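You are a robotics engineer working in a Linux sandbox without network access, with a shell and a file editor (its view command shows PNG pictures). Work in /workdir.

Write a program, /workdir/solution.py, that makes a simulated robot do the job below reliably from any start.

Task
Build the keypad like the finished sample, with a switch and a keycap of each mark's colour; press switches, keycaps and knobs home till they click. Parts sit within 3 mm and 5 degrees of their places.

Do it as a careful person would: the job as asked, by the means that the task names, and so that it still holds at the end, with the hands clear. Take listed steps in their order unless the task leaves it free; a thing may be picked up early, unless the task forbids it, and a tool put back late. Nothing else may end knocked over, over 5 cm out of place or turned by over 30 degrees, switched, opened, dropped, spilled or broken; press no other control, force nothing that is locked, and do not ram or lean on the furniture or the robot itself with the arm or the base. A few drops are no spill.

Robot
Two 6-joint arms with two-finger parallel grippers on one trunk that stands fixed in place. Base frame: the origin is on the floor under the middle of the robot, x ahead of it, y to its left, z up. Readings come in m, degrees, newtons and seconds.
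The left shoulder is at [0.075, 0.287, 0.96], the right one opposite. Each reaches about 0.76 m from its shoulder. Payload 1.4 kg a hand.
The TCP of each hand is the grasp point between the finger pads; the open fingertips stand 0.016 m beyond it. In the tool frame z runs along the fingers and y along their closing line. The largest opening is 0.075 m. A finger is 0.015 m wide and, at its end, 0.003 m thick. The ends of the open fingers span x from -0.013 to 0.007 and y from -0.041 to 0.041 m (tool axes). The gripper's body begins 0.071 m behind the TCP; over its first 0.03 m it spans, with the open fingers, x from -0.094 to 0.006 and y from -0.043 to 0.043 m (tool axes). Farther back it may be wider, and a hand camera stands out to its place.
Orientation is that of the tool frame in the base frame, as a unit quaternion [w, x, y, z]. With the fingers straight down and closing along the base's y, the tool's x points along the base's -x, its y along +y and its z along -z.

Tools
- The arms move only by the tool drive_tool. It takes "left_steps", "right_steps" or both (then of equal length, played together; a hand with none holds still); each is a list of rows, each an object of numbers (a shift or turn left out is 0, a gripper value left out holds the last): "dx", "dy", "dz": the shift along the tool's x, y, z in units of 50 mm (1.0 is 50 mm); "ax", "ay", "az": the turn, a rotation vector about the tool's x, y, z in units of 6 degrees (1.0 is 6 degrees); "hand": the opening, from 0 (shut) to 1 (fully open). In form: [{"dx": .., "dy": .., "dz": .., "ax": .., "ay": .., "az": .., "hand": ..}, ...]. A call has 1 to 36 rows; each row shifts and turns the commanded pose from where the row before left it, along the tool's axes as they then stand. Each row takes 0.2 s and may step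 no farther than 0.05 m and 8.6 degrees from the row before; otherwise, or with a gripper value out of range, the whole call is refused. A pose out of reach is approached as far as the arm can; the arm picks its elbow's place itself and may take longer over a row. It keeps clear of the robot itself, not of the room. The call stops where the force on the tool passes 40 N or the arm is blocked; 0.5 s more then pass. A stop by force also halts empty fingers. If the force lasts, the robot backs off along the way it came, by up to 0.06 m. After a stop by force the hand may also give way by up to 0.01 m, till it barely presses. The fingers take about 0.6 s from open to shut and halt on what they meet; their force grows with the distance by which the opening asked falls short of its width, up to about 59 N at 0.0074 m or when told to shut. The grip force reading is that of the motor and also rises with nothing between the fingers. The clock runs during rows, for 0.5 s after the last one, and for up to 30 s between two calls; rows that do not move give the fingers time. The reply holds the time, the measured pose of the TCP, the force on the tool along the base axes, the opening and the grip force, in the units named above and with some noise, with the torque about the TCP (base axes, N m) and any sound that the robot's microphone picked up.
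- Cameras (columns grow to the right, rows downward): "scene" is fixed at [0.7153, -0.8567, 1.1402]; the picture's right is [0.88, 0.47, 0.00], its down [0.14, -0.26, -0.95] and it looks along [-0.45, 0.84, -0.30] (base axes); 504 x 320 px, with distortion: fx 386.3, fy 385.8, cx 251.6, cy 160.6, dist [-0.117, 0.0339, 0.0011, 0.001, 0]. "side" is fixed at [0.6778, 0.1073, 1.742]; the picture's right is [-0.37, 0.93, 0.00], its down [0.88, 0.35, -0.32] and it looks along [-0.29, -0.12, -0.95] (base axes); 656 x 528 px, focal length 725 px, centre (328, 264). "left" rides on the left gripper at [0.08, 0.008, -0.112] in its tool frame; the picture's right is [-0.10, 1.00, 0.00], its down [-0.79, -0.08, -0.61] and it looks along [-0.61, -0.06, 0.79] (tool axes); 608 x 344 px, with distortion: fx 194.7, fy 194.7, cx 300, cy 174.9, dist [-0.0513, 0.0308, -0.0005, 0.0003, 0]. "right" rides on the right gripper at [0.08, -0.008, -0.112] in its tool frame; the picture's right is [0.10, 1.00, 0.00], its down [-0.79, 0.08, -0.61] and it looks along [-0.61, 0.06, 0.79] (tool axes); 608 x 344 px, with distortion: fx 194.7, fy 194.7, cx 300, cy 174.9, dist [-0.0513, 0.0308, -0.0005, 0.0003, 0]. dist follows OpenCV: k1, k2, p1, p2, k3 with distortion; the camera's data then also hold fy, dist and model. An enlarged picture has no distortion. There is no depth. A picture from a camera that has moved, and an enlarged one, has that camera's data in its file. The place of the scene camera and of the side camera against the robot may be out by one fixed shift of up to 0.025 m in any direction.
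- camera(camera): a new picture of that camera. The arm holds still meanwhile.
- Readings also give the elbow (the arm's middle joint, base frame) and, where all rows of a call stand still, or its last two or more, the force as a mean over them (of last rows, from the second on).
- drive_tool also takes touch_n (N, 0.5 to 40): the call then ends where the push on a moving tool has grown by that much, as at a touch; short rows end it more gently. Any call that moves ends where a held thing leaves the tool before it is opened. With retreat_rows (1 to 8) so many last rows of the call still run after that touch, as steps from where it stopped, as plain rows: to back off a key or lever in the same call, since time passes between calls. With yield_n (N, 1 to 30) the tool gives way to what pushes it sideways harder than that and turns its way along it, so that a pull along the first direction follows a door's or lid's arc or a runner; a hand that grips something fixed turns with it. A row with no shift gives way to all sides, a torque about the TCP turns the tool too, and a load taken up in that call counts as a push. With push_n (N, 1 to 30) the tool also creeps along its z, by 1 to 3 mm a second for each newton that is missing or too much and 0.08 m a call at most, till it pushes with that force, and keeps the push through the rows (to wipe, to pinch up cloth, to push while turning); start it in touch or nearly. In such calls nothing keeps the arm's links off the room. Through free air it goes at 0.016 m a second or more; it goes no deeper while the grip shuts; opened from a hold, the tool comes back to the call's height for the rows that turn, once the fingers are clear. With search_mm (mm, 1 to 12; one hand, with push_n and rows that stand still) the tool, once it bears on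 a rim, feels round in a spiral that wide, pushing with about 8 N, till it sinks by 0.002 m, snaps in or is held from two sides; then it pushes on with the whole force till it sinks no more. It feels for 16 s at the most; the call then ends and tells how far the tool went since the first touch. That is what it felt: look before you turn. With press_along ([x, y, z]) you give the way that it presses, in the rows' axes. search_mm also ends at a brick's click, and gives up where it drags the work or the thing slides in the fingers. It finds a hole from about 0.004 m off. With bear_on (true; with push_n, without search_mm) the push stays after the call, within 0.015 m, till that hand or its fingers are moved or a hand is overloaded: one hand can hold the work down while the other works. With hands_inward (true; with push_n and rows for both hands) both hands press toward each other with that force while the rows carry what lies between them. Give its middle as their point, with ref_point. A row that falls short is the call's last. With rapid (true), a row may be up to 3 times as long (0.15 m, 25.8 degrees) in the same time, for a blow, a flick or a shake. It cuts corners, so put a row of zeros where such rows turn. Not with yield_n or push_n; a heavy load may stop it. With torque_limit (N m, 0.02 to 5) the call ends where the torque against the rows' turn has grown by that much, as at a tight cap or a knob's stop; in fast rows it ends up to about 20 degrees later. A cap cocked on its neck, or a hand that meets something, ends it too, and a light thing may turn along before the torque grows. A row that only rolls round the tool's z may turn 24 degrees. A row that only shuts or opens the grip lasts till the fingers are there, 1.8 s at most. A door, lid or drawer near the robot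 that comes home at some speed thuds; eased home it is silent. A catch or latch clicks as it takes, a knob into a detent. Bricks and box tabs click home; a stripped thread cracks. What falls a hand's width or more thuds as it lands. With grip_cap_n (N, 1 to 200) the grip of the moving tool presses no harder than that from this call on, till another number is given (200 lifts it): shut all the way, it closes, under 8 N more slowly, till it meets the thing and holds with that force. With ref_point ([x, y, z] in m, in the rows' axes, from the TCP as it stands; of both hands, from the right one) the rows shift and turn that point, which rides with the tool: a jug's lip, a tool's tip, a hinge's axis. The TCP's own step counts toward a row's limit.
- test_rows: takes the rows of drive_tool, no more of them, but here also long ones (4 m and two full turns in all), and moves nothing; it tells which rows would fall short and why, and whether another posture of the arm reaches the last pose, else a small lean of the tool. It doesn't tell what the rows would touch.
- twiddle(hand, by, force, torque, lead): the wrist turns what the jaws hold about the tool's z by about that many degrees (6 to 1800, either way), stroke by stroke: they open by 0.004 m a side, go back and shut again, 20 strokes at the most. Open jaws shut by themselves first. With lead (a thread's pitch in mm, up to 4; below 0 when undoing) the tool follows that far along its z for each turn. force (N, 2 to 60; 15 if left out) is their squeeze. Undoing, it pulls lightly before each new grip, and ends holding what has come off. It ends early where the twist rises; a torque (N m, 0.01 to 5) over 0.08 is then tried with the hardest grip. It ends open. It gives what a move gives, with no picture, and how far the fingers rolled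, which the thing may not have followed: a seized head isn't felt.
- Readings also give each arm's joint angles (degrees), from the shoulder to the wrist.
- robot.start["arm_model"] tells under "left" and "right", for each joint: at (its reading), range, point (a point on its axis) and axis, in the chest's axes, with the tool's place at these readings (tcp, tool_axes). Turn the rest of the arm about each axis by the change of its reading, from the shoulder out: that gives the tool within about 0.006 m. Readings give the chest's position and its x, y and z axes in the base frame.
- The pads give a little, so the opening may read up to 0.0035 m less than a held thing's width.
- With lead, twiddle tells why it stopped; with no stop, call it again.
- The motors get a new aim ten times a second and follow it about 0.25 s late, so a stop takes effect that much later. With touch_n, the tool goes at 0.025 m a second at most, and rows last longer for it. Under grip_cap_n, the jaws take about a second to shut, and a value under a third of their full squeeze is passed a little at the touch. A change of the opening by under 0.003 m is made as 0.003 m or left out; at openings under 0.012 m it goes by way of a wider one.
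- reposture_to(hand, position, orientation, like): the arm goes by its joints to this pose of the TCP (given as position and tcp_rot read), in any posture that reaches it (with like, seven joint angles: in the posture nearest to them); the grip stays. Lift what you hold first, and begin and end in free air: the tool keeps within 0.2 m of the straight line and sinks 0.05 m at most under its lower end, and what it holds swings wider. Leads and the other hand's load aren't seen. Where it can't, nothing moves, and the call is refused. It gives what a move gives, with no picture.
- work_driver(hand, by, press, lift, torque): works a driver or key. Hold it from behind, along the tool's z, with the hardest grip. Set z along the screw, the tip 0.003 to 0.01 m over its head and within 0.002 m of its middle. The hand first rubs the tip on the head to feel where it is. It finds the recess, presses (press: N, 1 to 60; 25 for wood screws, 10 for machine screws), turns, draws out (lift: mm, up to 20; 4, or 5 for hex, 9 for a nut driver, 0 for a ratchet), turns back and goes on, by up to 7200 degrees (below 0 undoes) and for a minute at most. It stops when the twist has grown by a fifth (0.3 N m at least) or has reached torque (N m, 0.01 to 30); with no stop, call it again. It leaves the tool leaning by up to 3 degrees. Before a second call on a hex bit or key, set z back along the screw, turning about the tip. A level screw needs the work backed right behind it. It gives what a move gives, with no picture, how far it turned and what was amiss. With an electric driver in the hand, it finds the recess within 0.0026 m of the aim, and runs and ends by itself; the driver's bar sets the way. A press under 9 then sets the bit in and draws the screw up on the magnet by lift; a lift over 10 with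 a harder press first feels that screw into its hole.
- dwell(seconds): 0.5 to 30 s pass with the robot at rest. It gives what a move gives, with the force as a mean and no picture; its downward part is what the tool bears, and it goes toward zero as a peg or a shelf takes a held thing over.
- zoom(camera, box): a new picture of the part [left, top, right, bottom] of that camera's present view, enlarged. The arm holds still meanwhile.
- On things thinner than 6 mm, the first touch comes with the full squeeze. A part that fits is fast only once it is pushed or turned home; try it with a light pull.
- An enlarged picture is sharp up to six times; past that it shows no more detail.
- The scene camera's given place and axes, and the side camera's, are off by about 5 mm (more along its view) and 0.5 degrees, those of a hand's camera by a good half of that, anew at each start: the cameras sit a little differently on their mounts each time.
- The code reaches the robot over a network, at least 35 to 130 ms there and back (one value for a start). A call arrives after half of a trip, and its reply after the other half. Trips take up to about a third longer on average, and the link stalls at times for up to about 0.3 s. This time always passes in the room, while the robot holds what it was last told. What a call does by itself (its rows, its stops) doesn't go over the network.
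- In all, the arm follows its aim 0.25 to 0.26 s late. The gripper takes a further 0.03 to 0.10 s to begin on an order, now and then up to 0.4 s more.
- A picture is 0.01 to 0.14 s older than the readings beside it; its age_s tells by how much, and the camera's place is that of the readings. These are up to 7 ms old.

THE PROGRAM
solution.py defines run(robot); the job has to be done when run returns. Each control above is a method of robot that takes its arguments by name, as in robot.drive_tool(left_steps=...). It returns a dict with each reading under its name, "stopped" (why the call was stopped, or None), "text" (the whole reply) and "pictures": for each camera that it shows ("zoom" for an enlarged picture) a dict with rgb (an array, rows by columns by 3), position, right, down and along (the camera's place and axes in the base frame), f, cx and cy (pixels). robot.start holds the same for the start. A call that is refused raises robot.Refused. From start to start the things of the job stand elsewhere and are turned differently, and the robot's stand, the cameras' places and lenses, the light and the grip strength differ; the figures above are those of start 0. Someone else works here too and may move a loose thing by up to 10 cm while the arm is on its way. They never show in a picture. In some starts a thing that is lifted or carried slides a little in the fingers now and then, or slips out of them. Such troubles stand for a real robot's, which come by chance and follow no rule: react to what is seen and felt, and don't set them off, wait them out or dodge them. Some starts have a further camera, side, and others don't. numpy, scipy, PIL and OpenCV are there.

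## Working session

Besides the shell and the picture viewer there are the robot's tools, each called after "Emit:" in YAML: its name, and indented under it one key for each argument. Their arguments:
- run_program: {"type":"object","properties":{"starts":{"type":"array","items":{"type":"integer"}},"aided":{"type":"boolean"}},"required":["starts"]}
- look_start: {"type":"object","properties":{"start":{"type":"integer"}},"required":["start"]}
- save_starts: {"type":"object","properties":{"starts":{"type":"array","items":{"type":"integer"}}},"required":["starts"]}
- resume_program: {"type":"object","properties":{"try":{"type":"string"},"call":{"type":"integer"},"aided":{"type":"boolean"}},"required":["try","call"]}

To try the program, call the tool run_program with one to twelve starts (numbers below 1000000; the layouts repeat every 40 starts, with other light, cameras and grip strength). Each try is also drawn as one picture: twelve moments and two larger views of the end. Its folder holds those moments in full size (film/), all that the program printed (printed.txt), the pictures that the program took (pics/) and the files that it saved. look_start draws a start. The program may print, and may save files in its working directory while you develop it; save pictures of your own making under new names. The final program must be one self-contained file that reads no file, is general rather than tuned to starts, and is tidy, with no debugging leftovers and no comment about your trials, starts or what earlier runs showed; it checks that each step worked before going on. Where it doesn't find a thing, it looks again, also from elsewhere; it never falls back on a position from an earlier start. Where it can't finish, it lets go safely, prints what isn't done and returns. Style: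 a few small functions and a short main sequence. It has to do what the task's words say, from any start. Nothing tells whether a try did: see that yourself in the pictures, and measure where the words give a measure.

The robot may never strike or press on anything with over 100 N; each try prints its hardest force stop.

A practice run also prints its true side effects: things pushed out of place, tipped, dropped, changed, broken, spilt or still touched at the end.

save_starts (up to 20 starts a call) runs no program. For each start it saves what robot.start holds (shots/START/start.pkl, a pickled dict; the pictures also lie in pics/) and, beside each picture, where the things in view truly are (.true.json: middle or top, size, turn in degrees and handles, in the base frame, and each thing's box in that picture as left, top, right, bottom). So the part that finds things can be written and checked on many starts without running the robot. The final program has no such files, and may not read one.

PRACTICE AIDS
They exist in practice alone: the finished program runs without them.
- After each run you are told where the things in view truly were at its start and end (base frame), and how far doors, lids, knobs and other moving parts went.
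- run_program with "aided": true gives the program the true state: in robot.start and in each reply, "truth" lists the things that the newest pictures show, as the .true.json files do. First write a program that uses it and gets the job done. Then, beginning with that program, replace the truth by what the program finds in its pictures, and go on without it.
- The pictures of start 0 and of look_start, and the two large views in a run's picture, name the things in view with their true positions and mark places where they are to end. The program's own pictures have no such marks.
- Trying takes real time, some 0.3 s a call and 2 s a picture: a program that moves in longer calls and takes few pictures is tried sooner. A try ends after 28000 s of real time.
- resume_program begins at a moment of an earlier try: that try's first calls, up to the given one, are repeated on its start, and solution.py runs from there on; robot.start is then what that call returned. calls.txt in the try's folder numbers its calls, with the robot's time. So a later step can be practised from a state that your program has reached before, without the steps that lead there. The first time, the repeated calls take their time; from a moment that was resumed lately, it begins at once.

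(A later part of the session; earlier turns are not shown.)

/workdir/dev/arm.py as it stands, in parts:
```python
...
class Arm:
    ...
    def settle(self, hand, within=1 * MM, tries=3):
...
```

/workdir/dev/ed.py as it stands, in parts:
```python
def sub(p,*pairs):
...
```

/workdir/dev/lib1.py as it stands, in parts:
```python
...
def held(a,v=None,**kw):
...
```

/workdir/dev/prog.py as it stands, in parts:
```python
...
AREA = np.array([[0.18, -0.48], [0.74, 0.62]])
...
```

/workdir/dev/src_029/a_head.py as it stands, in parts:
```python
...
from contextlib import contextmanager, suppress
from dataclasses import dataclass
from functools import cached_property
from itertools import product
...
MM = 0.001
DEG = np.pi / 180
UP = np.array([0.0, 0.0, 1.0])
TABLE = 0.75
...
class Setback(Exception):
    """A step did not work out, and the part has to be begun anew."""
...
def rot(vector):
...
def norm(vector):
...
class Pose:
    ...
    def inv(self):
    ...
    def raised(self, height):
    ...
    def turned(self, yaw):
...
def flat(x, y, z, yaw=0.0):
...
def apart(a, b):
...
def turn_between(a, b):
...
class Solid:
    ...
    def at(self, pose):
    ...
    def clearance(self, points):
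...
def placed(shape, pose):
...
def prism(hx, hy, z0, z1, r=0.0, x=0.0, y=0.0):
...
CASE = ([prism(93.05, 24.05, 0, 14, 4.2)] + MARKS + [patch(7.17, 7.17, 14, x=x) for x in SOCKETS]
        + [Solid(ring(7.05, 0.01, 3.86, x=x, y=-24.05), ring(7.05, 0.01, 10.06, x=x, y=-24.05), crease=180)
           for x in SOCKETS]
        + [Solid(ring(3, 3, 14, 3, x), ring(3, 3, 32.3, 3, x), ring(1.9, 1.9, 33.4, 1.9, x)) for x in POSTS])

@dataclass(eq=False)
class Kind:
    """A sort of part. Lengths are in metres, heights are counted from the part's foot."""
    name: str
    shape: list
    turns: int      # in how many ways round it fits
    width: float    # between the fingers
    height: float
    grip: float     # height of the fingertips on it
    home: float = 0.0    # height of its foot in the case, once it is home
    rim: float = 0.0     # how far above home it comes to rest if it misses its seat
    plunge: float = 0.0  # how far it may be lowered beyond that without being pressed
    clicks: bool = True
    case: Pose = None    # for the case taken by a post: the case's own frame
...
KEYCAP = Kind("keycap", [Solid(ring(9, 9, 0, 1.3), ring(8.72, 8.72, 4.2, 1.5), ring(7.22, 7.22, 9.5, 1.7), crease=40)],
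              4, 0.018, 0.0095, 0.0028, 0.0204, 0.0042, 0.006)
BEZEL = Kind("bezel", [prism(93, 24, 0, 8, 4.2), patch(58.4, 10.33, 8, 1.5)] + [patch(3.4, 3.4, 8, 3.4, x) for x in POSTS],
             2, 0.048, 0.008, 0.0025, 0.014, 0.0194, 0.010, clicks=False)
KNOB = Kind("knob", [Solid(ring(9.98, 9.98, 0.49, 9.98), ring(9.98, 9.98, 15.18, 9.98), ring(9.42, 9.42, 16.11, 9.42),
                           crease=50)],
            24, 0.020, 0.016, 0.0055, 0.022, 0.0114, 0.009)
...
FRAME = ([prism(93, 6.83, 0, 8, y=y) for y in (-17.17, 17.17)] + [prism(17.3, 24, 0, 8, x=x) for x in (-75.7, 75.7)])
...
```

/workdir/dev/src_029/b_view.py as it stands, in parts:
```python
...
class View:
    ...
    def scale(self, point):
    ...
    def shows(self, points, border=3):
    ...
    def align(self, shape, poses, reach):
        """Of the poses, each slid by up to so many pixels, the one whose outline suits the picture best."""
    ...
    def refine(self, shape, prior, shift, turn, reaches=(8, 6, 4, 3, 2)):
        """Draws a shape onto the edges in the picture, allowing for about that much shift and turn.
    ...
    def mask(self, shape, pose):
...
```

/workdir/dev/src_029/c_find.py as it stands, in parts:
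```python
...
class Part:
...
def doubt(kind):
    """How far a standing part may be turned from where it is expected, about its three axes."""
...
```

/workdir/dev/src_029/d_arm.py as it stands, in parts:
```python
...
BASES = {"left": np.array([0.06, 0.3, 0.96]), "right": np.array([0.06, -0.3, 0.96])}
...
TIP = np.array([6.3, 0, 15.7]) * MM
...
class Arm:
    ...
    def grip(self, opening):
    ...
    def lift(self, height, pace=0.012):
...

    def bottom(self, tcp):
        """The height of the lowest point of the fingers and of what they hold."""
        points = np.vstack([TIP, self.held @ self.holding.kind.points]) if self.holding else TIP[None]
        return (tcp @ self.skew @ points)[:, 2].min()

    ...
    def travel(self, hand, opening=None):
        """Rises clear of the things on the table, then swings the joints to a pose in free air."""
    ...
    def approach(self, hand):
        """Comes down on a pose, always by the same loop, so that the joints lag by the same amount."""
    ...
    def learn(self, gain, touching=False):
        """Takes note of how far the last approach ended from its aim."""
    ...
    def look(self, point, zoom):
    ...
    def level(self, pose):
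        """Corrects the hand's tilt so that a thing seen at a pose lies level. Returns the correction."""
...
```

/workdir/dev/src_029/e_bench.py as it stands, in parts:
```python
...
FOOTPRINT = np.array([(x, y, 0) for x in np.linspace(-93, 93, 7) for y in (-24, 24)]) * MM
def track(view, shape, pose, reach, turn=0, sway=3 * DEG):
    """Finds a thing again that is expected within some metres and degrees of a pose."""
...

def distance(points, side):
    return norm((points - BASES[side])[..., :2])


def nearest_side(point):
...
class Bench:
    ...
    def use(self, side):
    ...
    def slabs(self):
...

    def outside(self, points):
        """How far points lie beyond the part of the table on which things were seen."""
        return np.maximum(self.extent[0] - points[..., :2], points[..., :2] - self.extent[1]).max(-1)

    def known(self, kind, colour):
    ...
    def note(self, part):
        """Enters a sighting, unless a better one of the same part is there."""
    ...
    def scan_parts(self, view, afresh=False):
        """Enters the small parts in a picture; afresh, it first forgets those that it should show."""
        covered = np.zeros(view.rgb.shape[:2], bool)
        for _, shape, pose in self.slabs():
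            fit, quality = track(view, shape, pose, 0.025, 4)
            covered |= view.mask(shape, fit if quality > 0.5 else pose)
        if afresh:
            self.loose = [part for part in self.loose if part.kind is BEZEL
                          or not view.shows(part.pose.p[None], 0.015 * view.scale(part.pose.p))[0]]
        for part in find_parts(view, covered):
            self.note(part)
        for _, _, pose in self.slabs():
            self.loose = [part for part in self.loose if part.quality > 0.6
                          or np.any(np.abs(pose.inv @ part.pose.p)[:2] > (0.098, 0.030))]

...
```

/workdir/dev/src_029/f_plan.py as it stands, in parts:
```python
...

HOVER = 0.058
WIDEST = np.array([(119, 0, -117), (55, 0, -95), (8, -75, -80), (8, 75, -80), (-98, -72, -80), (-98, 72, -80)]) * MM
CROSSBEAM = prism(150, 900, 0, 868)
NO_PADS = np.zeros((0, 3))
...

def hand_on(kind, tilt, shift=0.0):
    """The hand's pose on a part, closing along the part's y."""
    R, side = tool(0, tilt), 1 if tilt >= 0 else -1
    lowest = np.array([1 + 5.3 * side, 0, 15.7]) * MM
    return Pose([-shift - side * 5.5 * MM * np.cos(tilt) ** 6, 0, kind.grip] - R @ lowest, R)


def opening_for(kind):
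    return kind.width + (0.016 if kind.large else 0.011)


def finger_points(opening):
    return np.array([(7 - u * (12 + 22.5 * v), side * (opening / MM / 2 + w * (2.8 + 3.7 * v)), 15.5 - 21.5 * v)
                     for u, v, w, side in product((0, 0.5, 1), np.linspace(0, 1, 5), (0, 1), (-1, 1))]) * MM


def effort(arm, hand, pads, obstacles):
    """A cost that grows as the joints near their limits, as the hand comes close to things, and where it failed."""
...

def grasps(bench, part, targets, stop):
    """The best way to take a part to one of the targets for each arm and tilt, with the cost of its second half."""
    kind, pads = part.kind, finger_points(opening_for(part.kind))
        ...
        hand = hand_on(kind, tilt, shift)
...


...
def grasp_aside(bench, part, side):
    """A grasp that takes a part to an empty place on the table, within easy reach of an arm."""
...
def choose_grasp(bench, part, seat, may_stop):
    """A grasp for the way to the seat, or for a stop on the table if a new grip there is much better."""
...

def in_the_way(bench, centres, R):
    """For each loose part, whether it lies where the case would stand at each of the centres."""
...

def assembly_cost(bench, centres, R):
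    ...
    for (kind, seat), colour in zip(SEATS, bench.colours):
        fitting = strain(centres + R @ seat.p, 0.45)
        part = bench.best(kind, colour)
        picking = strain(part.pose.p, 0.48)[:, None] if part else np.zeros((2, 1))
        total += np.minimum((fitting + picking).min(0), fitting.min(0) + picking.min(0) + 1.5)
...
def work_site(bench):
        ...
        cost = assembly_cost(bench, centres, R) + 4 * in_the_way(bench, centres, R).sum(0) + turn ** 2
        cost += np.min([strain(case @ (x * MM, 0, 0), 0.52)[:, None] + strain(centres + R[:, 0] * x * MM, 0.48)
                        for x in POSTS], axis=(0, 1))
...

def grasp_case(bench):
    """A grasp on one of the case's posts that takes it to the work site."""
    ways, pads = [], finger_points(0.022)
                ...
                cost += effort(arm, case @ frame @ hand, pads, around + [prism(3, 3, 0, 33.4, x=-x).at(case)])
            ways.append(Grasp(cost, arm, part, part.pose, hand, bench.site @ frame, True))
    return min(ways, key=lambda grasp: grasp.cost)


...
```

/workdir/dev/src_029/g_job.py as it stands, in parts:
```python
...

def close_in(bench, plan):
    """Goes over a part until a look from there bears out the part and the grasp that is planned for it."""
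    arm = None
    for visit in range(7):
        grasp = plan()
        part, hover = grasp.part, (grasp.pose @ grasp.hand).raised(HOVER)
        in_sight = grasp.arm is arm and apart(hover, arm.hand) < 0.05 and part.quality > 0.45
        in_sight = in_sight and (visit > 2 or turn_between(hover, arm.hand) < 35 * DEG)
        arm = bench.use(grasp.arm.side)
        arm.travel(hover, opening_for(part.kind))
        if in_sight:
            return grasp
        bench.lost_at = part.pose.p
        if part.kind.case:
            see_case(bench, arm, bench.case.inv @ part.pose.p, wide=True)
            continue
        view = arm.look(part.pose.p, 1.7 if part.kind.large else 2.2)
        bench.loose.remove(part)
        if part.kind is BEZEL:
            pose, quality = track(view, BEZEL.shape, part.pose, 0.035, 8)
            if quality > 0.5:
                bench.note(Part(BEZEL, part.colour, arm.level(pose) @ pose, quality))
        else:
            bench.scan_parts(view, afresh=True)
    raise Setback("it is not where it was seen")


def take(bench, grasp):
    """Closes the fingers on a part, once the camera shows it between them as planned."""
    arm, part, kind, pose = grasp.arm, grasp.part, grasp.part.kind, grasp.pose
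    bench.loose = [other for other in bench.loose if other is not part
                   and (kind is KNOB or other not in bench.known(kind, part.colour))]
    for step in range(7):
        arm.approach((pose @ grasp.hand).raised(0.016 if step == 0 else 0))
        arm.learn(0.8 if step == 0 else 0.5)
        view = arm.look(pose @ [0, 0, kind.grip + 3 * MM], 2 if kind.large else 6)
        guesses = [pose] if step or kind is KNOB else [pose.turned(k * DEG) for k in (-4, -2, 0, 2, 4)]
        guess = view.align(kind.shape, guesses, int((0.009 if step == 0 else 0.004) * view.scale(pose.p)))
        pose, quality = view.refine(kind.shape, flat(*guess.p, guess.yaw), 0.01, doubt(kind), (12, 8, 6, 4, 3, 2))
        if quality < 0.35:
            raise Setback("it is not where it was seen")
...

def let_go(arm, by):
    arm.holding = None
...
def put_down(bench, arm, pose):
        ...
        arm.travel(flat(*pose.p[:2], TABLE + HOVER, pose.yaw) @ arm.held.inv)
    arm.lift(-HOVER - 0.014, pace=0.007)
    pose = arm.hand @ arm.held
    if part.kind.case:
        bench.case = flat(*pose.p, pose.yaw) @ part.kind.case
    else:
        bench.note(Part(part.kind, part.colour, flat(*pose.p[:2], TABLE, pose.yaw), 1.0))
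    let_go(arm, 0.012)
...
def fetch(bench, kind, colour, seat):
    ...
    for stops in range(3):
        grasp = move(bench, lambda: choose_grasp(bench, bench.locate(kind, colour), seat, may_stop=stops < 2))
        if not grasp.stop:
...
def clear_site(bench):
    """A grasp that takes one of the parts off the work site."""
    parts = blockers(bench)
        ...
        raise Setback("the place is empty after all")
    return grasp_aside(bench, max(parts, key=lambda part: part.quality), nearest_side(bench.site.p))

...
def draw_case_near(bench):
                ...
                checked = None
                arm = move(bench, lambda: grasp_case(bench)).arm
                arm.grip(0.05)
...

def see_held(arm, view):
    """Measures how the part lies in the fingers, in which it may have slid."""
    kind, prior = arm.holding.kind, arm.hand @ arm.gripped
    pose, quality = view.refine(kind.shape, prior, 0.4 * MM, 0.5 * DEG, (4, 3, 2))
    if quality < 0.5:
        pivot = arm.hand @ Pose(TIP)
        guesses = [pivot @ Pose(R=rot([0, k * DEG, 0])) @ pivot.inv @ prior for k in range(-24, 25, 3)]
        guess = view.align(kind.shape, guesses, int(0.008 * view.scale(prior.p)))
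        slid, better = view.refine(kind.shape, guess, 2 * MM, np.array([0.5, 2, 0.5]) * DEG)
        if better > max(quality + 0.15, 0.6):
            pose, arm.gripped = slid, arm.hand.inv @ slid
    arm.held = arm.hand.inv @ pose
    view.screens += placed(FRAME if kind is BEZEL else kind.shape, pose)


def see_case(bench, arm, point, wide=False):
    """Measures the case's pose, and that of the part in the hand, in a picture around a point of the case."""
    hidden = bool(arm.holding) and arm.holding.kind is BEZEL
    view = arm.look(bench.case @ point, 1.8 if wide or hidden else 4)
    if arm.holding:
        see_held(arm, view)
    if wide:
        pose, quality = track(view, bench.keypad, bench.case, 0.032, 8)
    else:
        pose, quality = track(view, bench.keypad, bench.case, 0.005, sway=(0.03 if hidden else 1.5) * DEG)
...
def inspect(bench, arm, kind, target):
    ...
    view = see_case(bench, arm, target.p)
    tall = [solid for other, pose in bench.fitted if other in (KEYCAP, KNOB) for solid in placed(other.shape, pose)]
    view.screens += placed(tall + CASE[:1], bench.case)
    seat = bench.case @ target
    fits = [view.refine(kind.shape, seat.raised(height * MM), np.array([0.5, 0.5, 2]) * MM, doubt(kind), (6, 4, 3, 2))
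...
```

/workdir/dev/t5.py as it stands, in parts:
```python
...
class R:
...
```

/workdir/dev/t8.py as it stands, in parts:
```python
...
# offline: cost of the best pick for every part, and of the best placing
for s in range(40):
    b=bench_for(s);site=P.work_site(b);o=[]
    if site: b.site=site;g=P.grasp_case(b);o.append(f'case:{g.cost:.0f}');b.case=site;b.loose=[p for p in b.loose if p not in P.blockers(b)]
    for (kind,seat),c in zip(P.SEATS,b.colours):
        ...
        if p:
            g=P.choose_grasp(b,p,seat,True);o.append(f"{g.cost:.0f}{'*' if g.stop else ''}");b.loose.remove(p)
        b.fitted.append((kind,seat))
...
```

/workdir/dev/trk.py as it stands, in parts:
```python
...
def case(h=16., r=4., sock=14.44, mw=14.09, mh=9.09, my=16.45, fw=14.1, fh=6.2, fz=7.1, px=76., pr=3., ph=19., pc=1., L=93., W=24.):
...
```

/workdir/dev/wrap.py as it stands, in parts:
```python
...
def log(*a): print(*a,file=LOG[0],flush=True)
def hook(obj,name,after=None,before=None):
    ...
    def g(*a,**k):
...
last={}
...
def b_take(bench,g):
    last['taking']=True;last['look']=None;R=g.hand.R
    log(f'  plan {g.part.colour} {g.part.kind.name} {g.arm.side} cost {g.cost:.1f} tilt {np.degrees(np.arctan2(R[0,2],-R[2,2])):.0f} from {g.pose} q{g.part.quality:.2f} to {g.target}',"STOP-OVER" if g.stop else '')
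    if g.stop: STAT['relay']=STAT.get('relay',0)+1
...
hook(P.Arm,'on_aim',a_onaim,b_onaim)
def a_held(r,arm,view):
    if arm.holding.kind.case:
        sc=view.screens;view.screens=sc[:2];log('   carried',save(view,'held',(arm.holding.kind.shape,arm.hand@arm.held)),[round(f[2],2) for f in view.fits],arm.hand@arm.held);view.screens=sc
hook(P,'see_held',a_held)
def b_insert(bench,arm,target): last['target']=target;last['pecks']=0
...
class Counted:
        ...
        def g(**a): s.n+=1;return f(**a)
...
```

View /workdir/view/g.png

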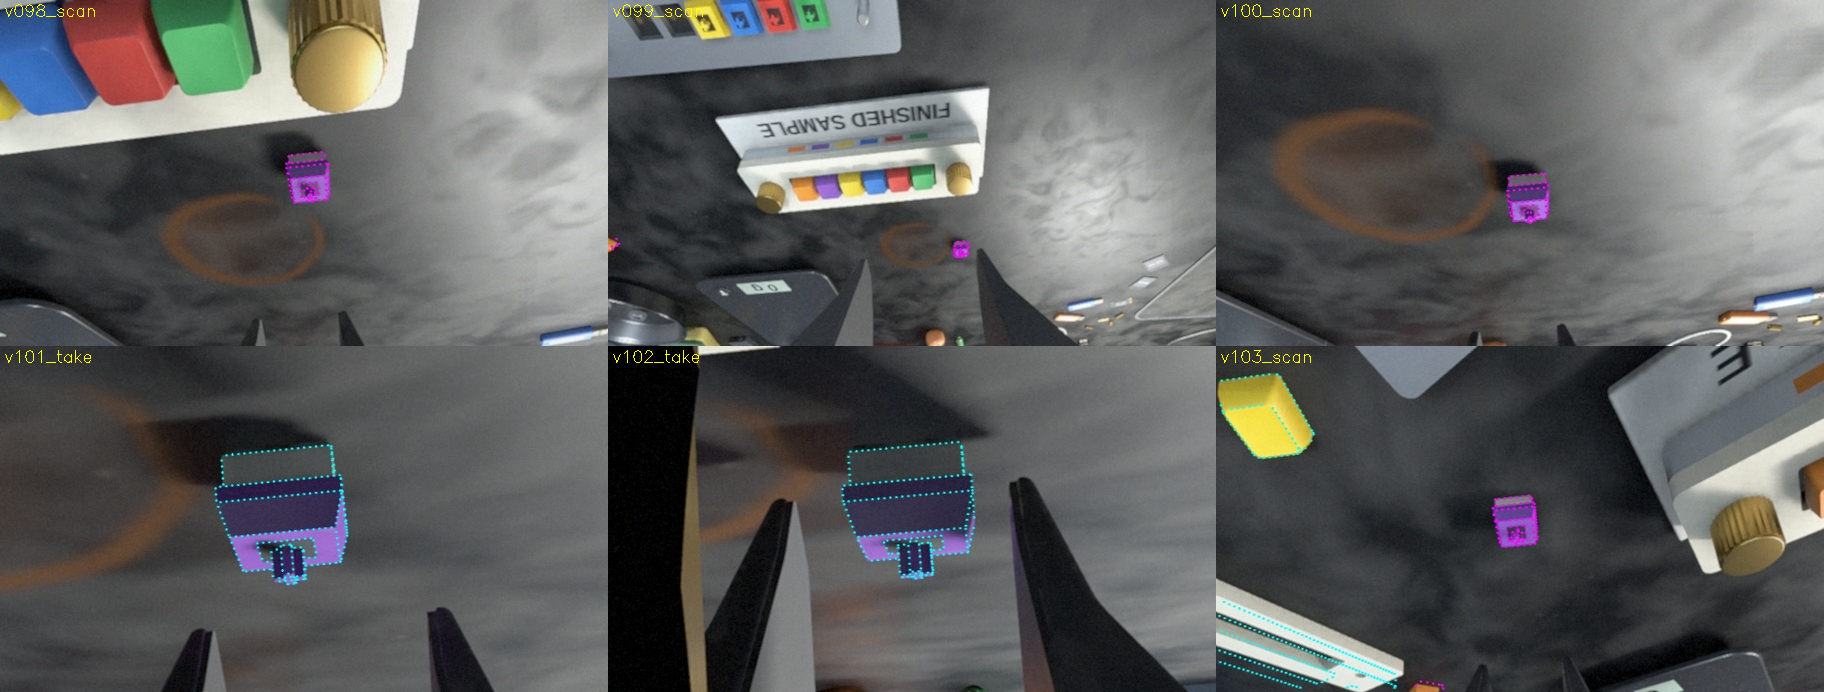

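```bash
cd /workdir/dev; python3 - <<'EOF'
from ed import *
between('src/f_plan.py','@dataclass\nclass Grasp','def hand_on(','''@dataclass
class Grasp:
    cost: float
    arm: Arm
    part: Part
    pose: Pose      # of the part as it lies
    hand: Pose      # in the frame of that pose
    width: float    # of the part between the fingers
    target: Pose    # of that pose: in the case's frame for a seat, in the base frame for a stop on the table
    stop: bool


''')
between('src/f_plan.py','def opening_for(','def finger_points(','''def opening_for(width):
    return width + (0.011 if 0.01 < width < 0.04 else 0.016)


''')
between('src/f_plan.py','def grasps(','def in_the_way(','''def holds(kind, stop):
    """Ways to hold a part, as the hand's pose on it, the width between the fingers and a cost."""
    tilts = np.arange(-24 if kind is BEZEL else 0, 46, 4) * DEG
    for tilt, shift in product(tilts, (0.015, 0.035) if kind is BEZEL else (0,)):
        hand, cost = hand_on(kind, tilt, shift), (0.15 if stop else 0.8) * (tilt / (10 * DEG)) ** 2
        yield hand, kind.width, cost
        if stop and kind.turns == 4:
            yield flat(0, 0, 0, 45 * DEG) @ hand, 1.4 * kind.width, cost + 8


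def grasps(bench, part, at, targets, stop):
    """For each arm and hold, the best way to take a part from a pose to a target, and the cost of its second half."""
    around, at_target = bench.obstacles(part), bench.obstacles(part, case=stop)
    poses = [at.turned(turn) for turn in turns(part.kind)]
    for arm, (hand, width, cost) in product(bench.arms.values(), holds(part.kind, stop)):
        pads = finger_points(opening_for(width))
        picks = [effort(arm, pose @ hand, pads, around) + 0.2 * turn_between(pose @ hand, arm.hand) for pose in poses]
        places = [effort(arm, (target if stop else bench.case @ target) @ hand, pads, at_target) + extra + cost
                  for target, extra in targets]
        pose, (target, _) = poses[np.argmin(picks)], targets[np.argmin(places)]
        yield Grasp(min(picks) + min(places), arm, part, pose, hand, width, target, stop), min(places)


def cheapest(ways):
    return min(ways, key=lambda grasp: grasp.cost)


def turns(kind):
    return np.arange(kind.turns) * 2 * np.pi / kind.turns


def table_grid():
    xs, ys = np.meshgrid(np.arange(*AREA[:, 0], 0.01), np.arange(*AREA[:, 1], 0.01))
    return np.c_[xs.ravel(), ys.ravel(), np.full(xs.size, TABLE)]


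def strain(points, side, easy):
    """A cost that grows as points lie beyond a distance that is easy to reach for an arm."""
    reach = distance(points, side)
    return (np.maximum(0, np.maximum(reach - easy, 0.26 - reach)) / 0.035) ** 2


def strains(points, easy):
    return np.array([strain(points, side, easy) for side in BASES])


def free_spot(bench, part, side):
    """An empty place on the table for a part, within easy reach of an arm."""
    spots, goal = table_grid(), bench.site or bench.case
    obstacles = bench.obstacles(part) + [prism(104, 35, -30, 30).at(goal)]
    room = np.min([solid.clearance(spots + 0.004 * UP) for solid in obstacles], axis=0)
    cramped = np.maximum(0, (0.125 if part.kind.large else 0.038) - room) / 0.006
    remote = np.maximum(0, bench.outside(spots) + (0.05 if part.kind.large else 0.02)) / 0.005
    cost = cramped ** 2 + remote ** 2 + norm(spots - goal.p) + 4 * np.maximum(0, spots[:, 0] - 0.5)
    return spots[np.argmin(cost + strain(spots, side, 0.47) + 0.3 * strain(spots, nearest_side(part.pose.p), 0.5))]


def ways_aside(bench, part, side):
    """Grasps that take a part to an empty place on the table."""
    spot = free_spot(bench, part, side)
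    targets = [(flat(*spot, yaw * DEG), 0) for yaw in range(-90, 91, 30)]
    return [grasp for grasp, _ in grasps(bench, part, part.pose, targets, stop=True)]


def ways_to_seat(bench, part, seat, may_stop):
    """Grasps for the way to the seat, and for a stop on the table if a new grip there may be much better."""
    beside = any(kind is part.kind and apart(pose, seat) < 0.025 for kind, pose in bench.fitted)
    between = beside * (30 if part.kind is KEYCAP else 4)
    targets = [(seat.turned(turn), between * abs(np.sin(turn))) for turn in turns(part.kind)]
    direct, placing = zip(*grasps(bench, part, part.pose, targets, stop=False))
    if not may_stop or cheapest(direct).cost < min(placing) + STOP_COST:
        return direct
    detours = ways_aside(bench, part, direct[np.argmin(placing)].arm.side)
    onward = cheapest(grasp for grasp, _ in grasps(bench, part, cheapest(detours).target, targets, stop=False))
    return [*direct, *(replace(grasp, cost=grasp.cost + onward.cost + STOP_COST) for grasp in detours)]


''')
sub('src/f_plan.py',("HOVER = 0.058\n","HOVER = 0.058\nSTOP_COST = 3\n"),
("strain(centres + R @ seat.p, 0.45)","strains(centres + R @ seat.p, 0.45)"),("strain(part.pose.p, 0.48)[:, None]","strains(part.pose.p, 0.48)[:, None]"),
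("[strain(case @ (x * MM, 0, 0), 0.52)[:, None] + strain(centres","[strains(case @ (x * MM, 0, 0), 0.52)[:, None] + strains(centres"),
('''def grasp_case(bench):
    """A grasp on one of the case's posts that takes it to the work site."""''','''def ways_to_site(bench):
    """Grasps on the case's posts that take it to the work site."""'''),
("""part.pose, hand, bench.site @ frame, True))
    return min(ways, key=lambda grasp: grasp.cost)
""","""part.pose, hand, kind.width, bench.site @ frame, True))
    return ways
"""))
sub('src/a_head.py',("from dataclasses import dataclass\n","from dataclasses import dataclass, replace\n"))

sub('src/e_bench.py',("""        for _, shape, pose in self.slabs():
            fit, quality = track(view, shape, pose, 0.025, 4)
            covered |= view.mask(shape, fit if quality > 0.5 else pose)
        if afresh:
""","""        for name, shape, pose in self.slabs():
            fit, quality = track(view, shape, pose, 0.03, 4)
            covered |= view.mask(shape, fit if quality > 0.5 else pose)
            if afresh and borne_out(view, fit, quality):
                setattr(self, name, fit)
        if afresh:
            for bezel in self.known(BEZEL, "white"):
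                fit, quality = track(view, BEZEL.shape, bezel.pose, 0.03, 4)
                if borne_out(view, fit, quality):
                    bezel.pose = fit
"""),("def distance(points, side):","""def borne_out(view, pose, quality):
    \"\"\"Whether a fit of a long thing is good, and enough of it is in view to trust that.\"\"\"
    return quality > 0.58 and view.shows(pose @ FOOTPRINT + 0.008 * UP).mean() > 0.3


def distance(points, side):"""))

between('src/g_job.py','def close_in(','def let_go(','''def close_in(bench, plan):
    """Goes over a part until a look from there bears out the part and one of the grasps planned for it."""
    arm = None
    for visit in range(7):
        grasp = min(plan(), key=lambda way: way.cost + way.arm.parked * (0.3 + visit ** 2))
        part, hover = grasp.part, (grasp.pose @ grasp.hand).raised(HOVER)
        in_sight = grasp.arm is arm and apart(hover, arm.hand) < 0.05 and part.quality > 0.45
        in_sight = in_sight and (visit > 2 or turn_between(hover, arm.hand) < 35 * DEG)
        arm = bench.use(grasp.arm.side)
        arm.travel(hover, opening_for(grasp.width))
        if in_sight:
            return grasp
        bench.lost_at = part.pose.p
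        if part.kind.case:
            see_case(bench, arm, bench.case.inv @ part.pose.p, wide=True)
            continue
        view = arm.look(part.pose.p, 1.7 if part.kind.large else 2.2)
        bench.loose.remove(part)
        if part.kind is BEZEL:
            pose, quality = track(view, BEZEL.shape, part.pose, 0.035, 8)
            if quality > 0.5:
                bench.note(Part(BEZEL, part.colour, arm.level(pose) @ pose, quality))
        else:
            bench.scan_parts(view, afresh=True)
    raise Setback("it is not where it was seen")


def reach_round(grasp):
    """Lowers the open fingers until the camera shows the part between them as planned. Returns its pose."""
    arm, kind, pose, blocked = grasp.arm, grasp.part.kind, grasp.pose, 0
    tolerance = np.array([1.5, 2.5, 0.55 if kind.turns == 4 else 1.0]) * MM * (1.7 if kind is KNOB else 1)
    for step in range(7):
        arm.approach((pose @ grasp.hand).raised(0.016 if step == 0 else 0))
        arm.learn(0.8 if step == 0 else 0.5)
        view = arm.look(pose @ [0, 0, kind.grip + 3 * MM], 2 if kind.large else 6)
        guesses = [pose] if step or kind is KNOB else [pose.turned(k * DEG) for k in (-4, -2, 0, 2, 4)]
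        guess = view.align(kind.shape, guesses, int((0.009 if step == 0 else 0.004) * view.scale(pose.p)))
        pose, quality = view.refine(kind.shape, flat(*guess.p, guess.yaw), 0.01, doubt(kind), (12, 8, 6, 4, 3, 2))
        if quality < 0.35:
            raise Setback("it is not where it was seen")
        miss = (pose.inv @ arm.hand).p - grasp.hand.p
        if step and np.all(np.abs(miss) < tolerance * (0.85 + 0.15 * step)):
            return pose
        blocked = blocked + 1 if step and miss[2] > 3.5 * MM else 0
        if blocked == 3:
            break
    raise Setback("the hand does not get round it")


def take(bench, grasp):
    arm, part, kind = grasp.arm, grasp.part, grasp.part.kind
    bench.loose = [other for other in bench.loose if other is not part
                   and (kind is KNOB or other not in bench.known(kind, part.colour))]
    pose = reach_round(grasp)
    held, part.pose = arm.hand.inv @ pose, flat(*pose.p, pose.yaw)
    arm.grip(0)
    if not kind.width - 3.8 * MM < arm.opening < grasp.width + 2 * MM:
        arm.grip(opening_for(grasp.width))
        raise Setback("the fingers missed it")
    arm.holding = part
    arm.held = arm.gripped = Pose(held.p * [1, 0, 1], rot(np.cross(held.R[:, 1], grasp.hand.R[1])) @ held.R)


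''')
sub('src/g_job.py',("""    arm.lift(-HOVER - 0.014, pace=0.007)
    pose = arm.hand @ arm.held
""","""    arm.lift(part.pose.p[2] + 0.008 - (arm.hand @ arm.held).p[2], pace=0.008)
    arm.settle()
    pose = arm.hand @ arm.held
"""),
("flat(*pose.p[:2], TABLE, pose.yaw), 1.0)","flat(*pose.p, pose.yaw), 1.0)"),
("lambda: choose_grasp(","lambda: ways_to_seat("),("lambda: grasp_case(bench)","lambda: ways_to_site(bench)"),
('''    """A grasp that takes one of the parts off the work site."""''','''    """Grasps that take one of the parts off the work site."""'''),("return grasp_aside(","return ways_aside("))
between('src/g_job.py','def see_held(','def see_case(','''def see_held(arm, view):
    """Measures how the part lies in the fingers, in which it may have slid or turned."""
    kind, sight = arm.holding.kind, arm.gripped.p - arm.mount.p
    drift = sight * (sight @ (arm.held.p - arm.gripped.p)) / (sight @ sight)
    prior = arm.hand @ Pose(arm.held.p - drift, arm.gripped.R)
    pose, quality = view.refine(kind.shape, prior, 0.4 * MM, 0.5 * DEG, (4, 3, 2))
    if quality < 0.55:
        pivot = arm.hand @ Pose(TIP)
        for turn in (0, -4, 4, -8, 8, -13, 13, -19, 19):
            guess = pivot @ Pose(R=rot([0, turn * DEG, 0])) @ pivot.inv @ prior
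            guess = view.align(kind.shape, [guess], int(0.006 * view.scale(prior.p)))
            slid, better = view.refine(kind.shape, guess, 1.5 * MM, np.array([0.5, 1.5, 0.5]) * DEG, (6, 4, 3, 2))
            better -= 0.08 + 0.012 * turn_between(slid, prior) / DEG
            if better > max(quality, 0.5):
                pose, quality, arm.gripped = slid, better, arm.hand.inv @ slid
    arm.held = arm.hand.inv @ pose
    view.screens += placed(FRAME if kind is BEZEL else kind.shape, pose)
    if turn_between(pose, prior) > 10 * DEG:
        raise Setback("it has turned in the fingers")


''')
sub('src/g_job.py',("""    if arm.holding:
        see_held(arm, view)
""","""    if arm.holding:
        view.screens += bench.tall_things()
        see_held(arm, view)
        del view.screens[2:2 + len(bench.tall_things())]
"""),("""    tall = [solid for other, pose in bench.fitted if other in (KEYCAP, KNOB) for solid in placed(other.shape, pose)]
    view.screens += placed(tall + CASE[:1], bench.case)
""","""    view.screens += bench.tall_things() + placed(CASE[:1], bench.case)
"""))
sub('src/g_job.py',("""        view.screens += bench.tall_things()
        see_held(arm, view)
        del view.screens[2:2 + len(bench.tall_things())]
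""","""        see_held(arm, view, [] if wide or hidden else bench.tall_things())
"""),("def see_held(arm, view):","def see_held(arm, view, screens=()):"),
("""    kind, sight = arm.holding.kind, arm.gripped.p - arm.mount.p
""","""    kind, sight, pads = arm.holding.kind, arm.gripped.p - arm.mount.p, view.screens
    view.screens = [*pads, *screens]
"""),("    view.screens += placed(FRAME if kind is BEZEL else kind.shape, pose)","    view.screens = pads + placed(FRAME if kind is BEZEL else kind.shape, pose)"))
sub('src/e_bench.py',("    def outside(self, points):","""    def tall_things(self):
        solids = [solid for kind, pose in self.fitted if kind in (KEYCAP, KNOB) for solid in placed(kind.shape, pose)]
        return placed(solids, self.case)

    def outside(self, points):"""))
sub('src/d_arm.py',("    def bottom(self, tcp):","""    def settle(self):
        \"\"\"Goes down in short steps until the hand no longer follows.\"\"\"
        for _ in range(5):
            height = self.tcp.p[2]
            if not self.lift(-0.007) or height - self.tcp.p[2] < 0.003:
                return

    def bottom(self, tcp):"""))
sub('wrap.py',("def a_held(r,arm,view):\n","""def b_held(arm,view,*a): last['g']=arm.gripped
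def a_held(r,arm,view,*a):
    if arm.gripped is not last['g']: log('   SLID',last['g'].inv@arm.gripped)
"""),("hook(P,'see_held',a_held)","hook(P,'see_held',a_held,b_held)"),("""log(f'  plan {g.part""","""log(f'  plan w{g.width*1000:.0f} {g.part"""))
sub('t8.py',("P.grasp_case(b)","P.cheapest(P.ways_to_site(b))"),("P.choose_grasp(b,p,seat,True)","P.cheapest(P.ways_to_seat(b,p,seat,True))"),("for s in range(40):","for s in map(int,sys.argv[1:]):"))
EOF
sh mk.sh; time python3 t8.py 7 11 14 19 20 31 39 10
```

```text
7 case:2 0 0 4* 8* 0 0 6* 3* 3 0 0 6* 2 6* 3*
11 case:3 5 6* 6* 6* 5 6* 2 20* 7 3* 3
14 case:3 0 0 0 7* 5* 5* 7* 1 4* 6* 9 3* 4*
19 0 0 1 2 4 5 3* 0 3 3 4 5 1 4* 3
20 case:2 0 7* 14* 0 7* 7* 7* 7 7* 1 0 0 3*
31 case:4 0 0 0 0 5* 5* 3* 3* 3* 4* 4* 1 5* 3*
39 case:1 5* 0 0 0 7 0 2 6* 4* 3* 0 6* 3*
10 1 0 1 0 0 0 1 1 0 4* 0 4* 0 0 0
real	0m50.012s
user	0m48.790s
sys	0m0.600s
```

```bash
cd /workdir; cat solution.py; wc -l dev/src/*.py dev/prog.py; ls runs | tail -5
```

```text
import sys; sys.path.insert(0,'/workdir/dev')
import wrap
run=wrap.run
   201 dev/src/a_head.py
   159 dev/src/b_view.py
   113 dev/src/c_find.py
   200 dev/src/d_arm.py
   207 dev/src/e_bench.py
   209 dev/src/f_plan.py
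   342 dev/src/g_job.py
  1431 dev/prog.py
  2862 total
029_start1059
029_start1060
029_start1062
029_start1072
029_start1079
```

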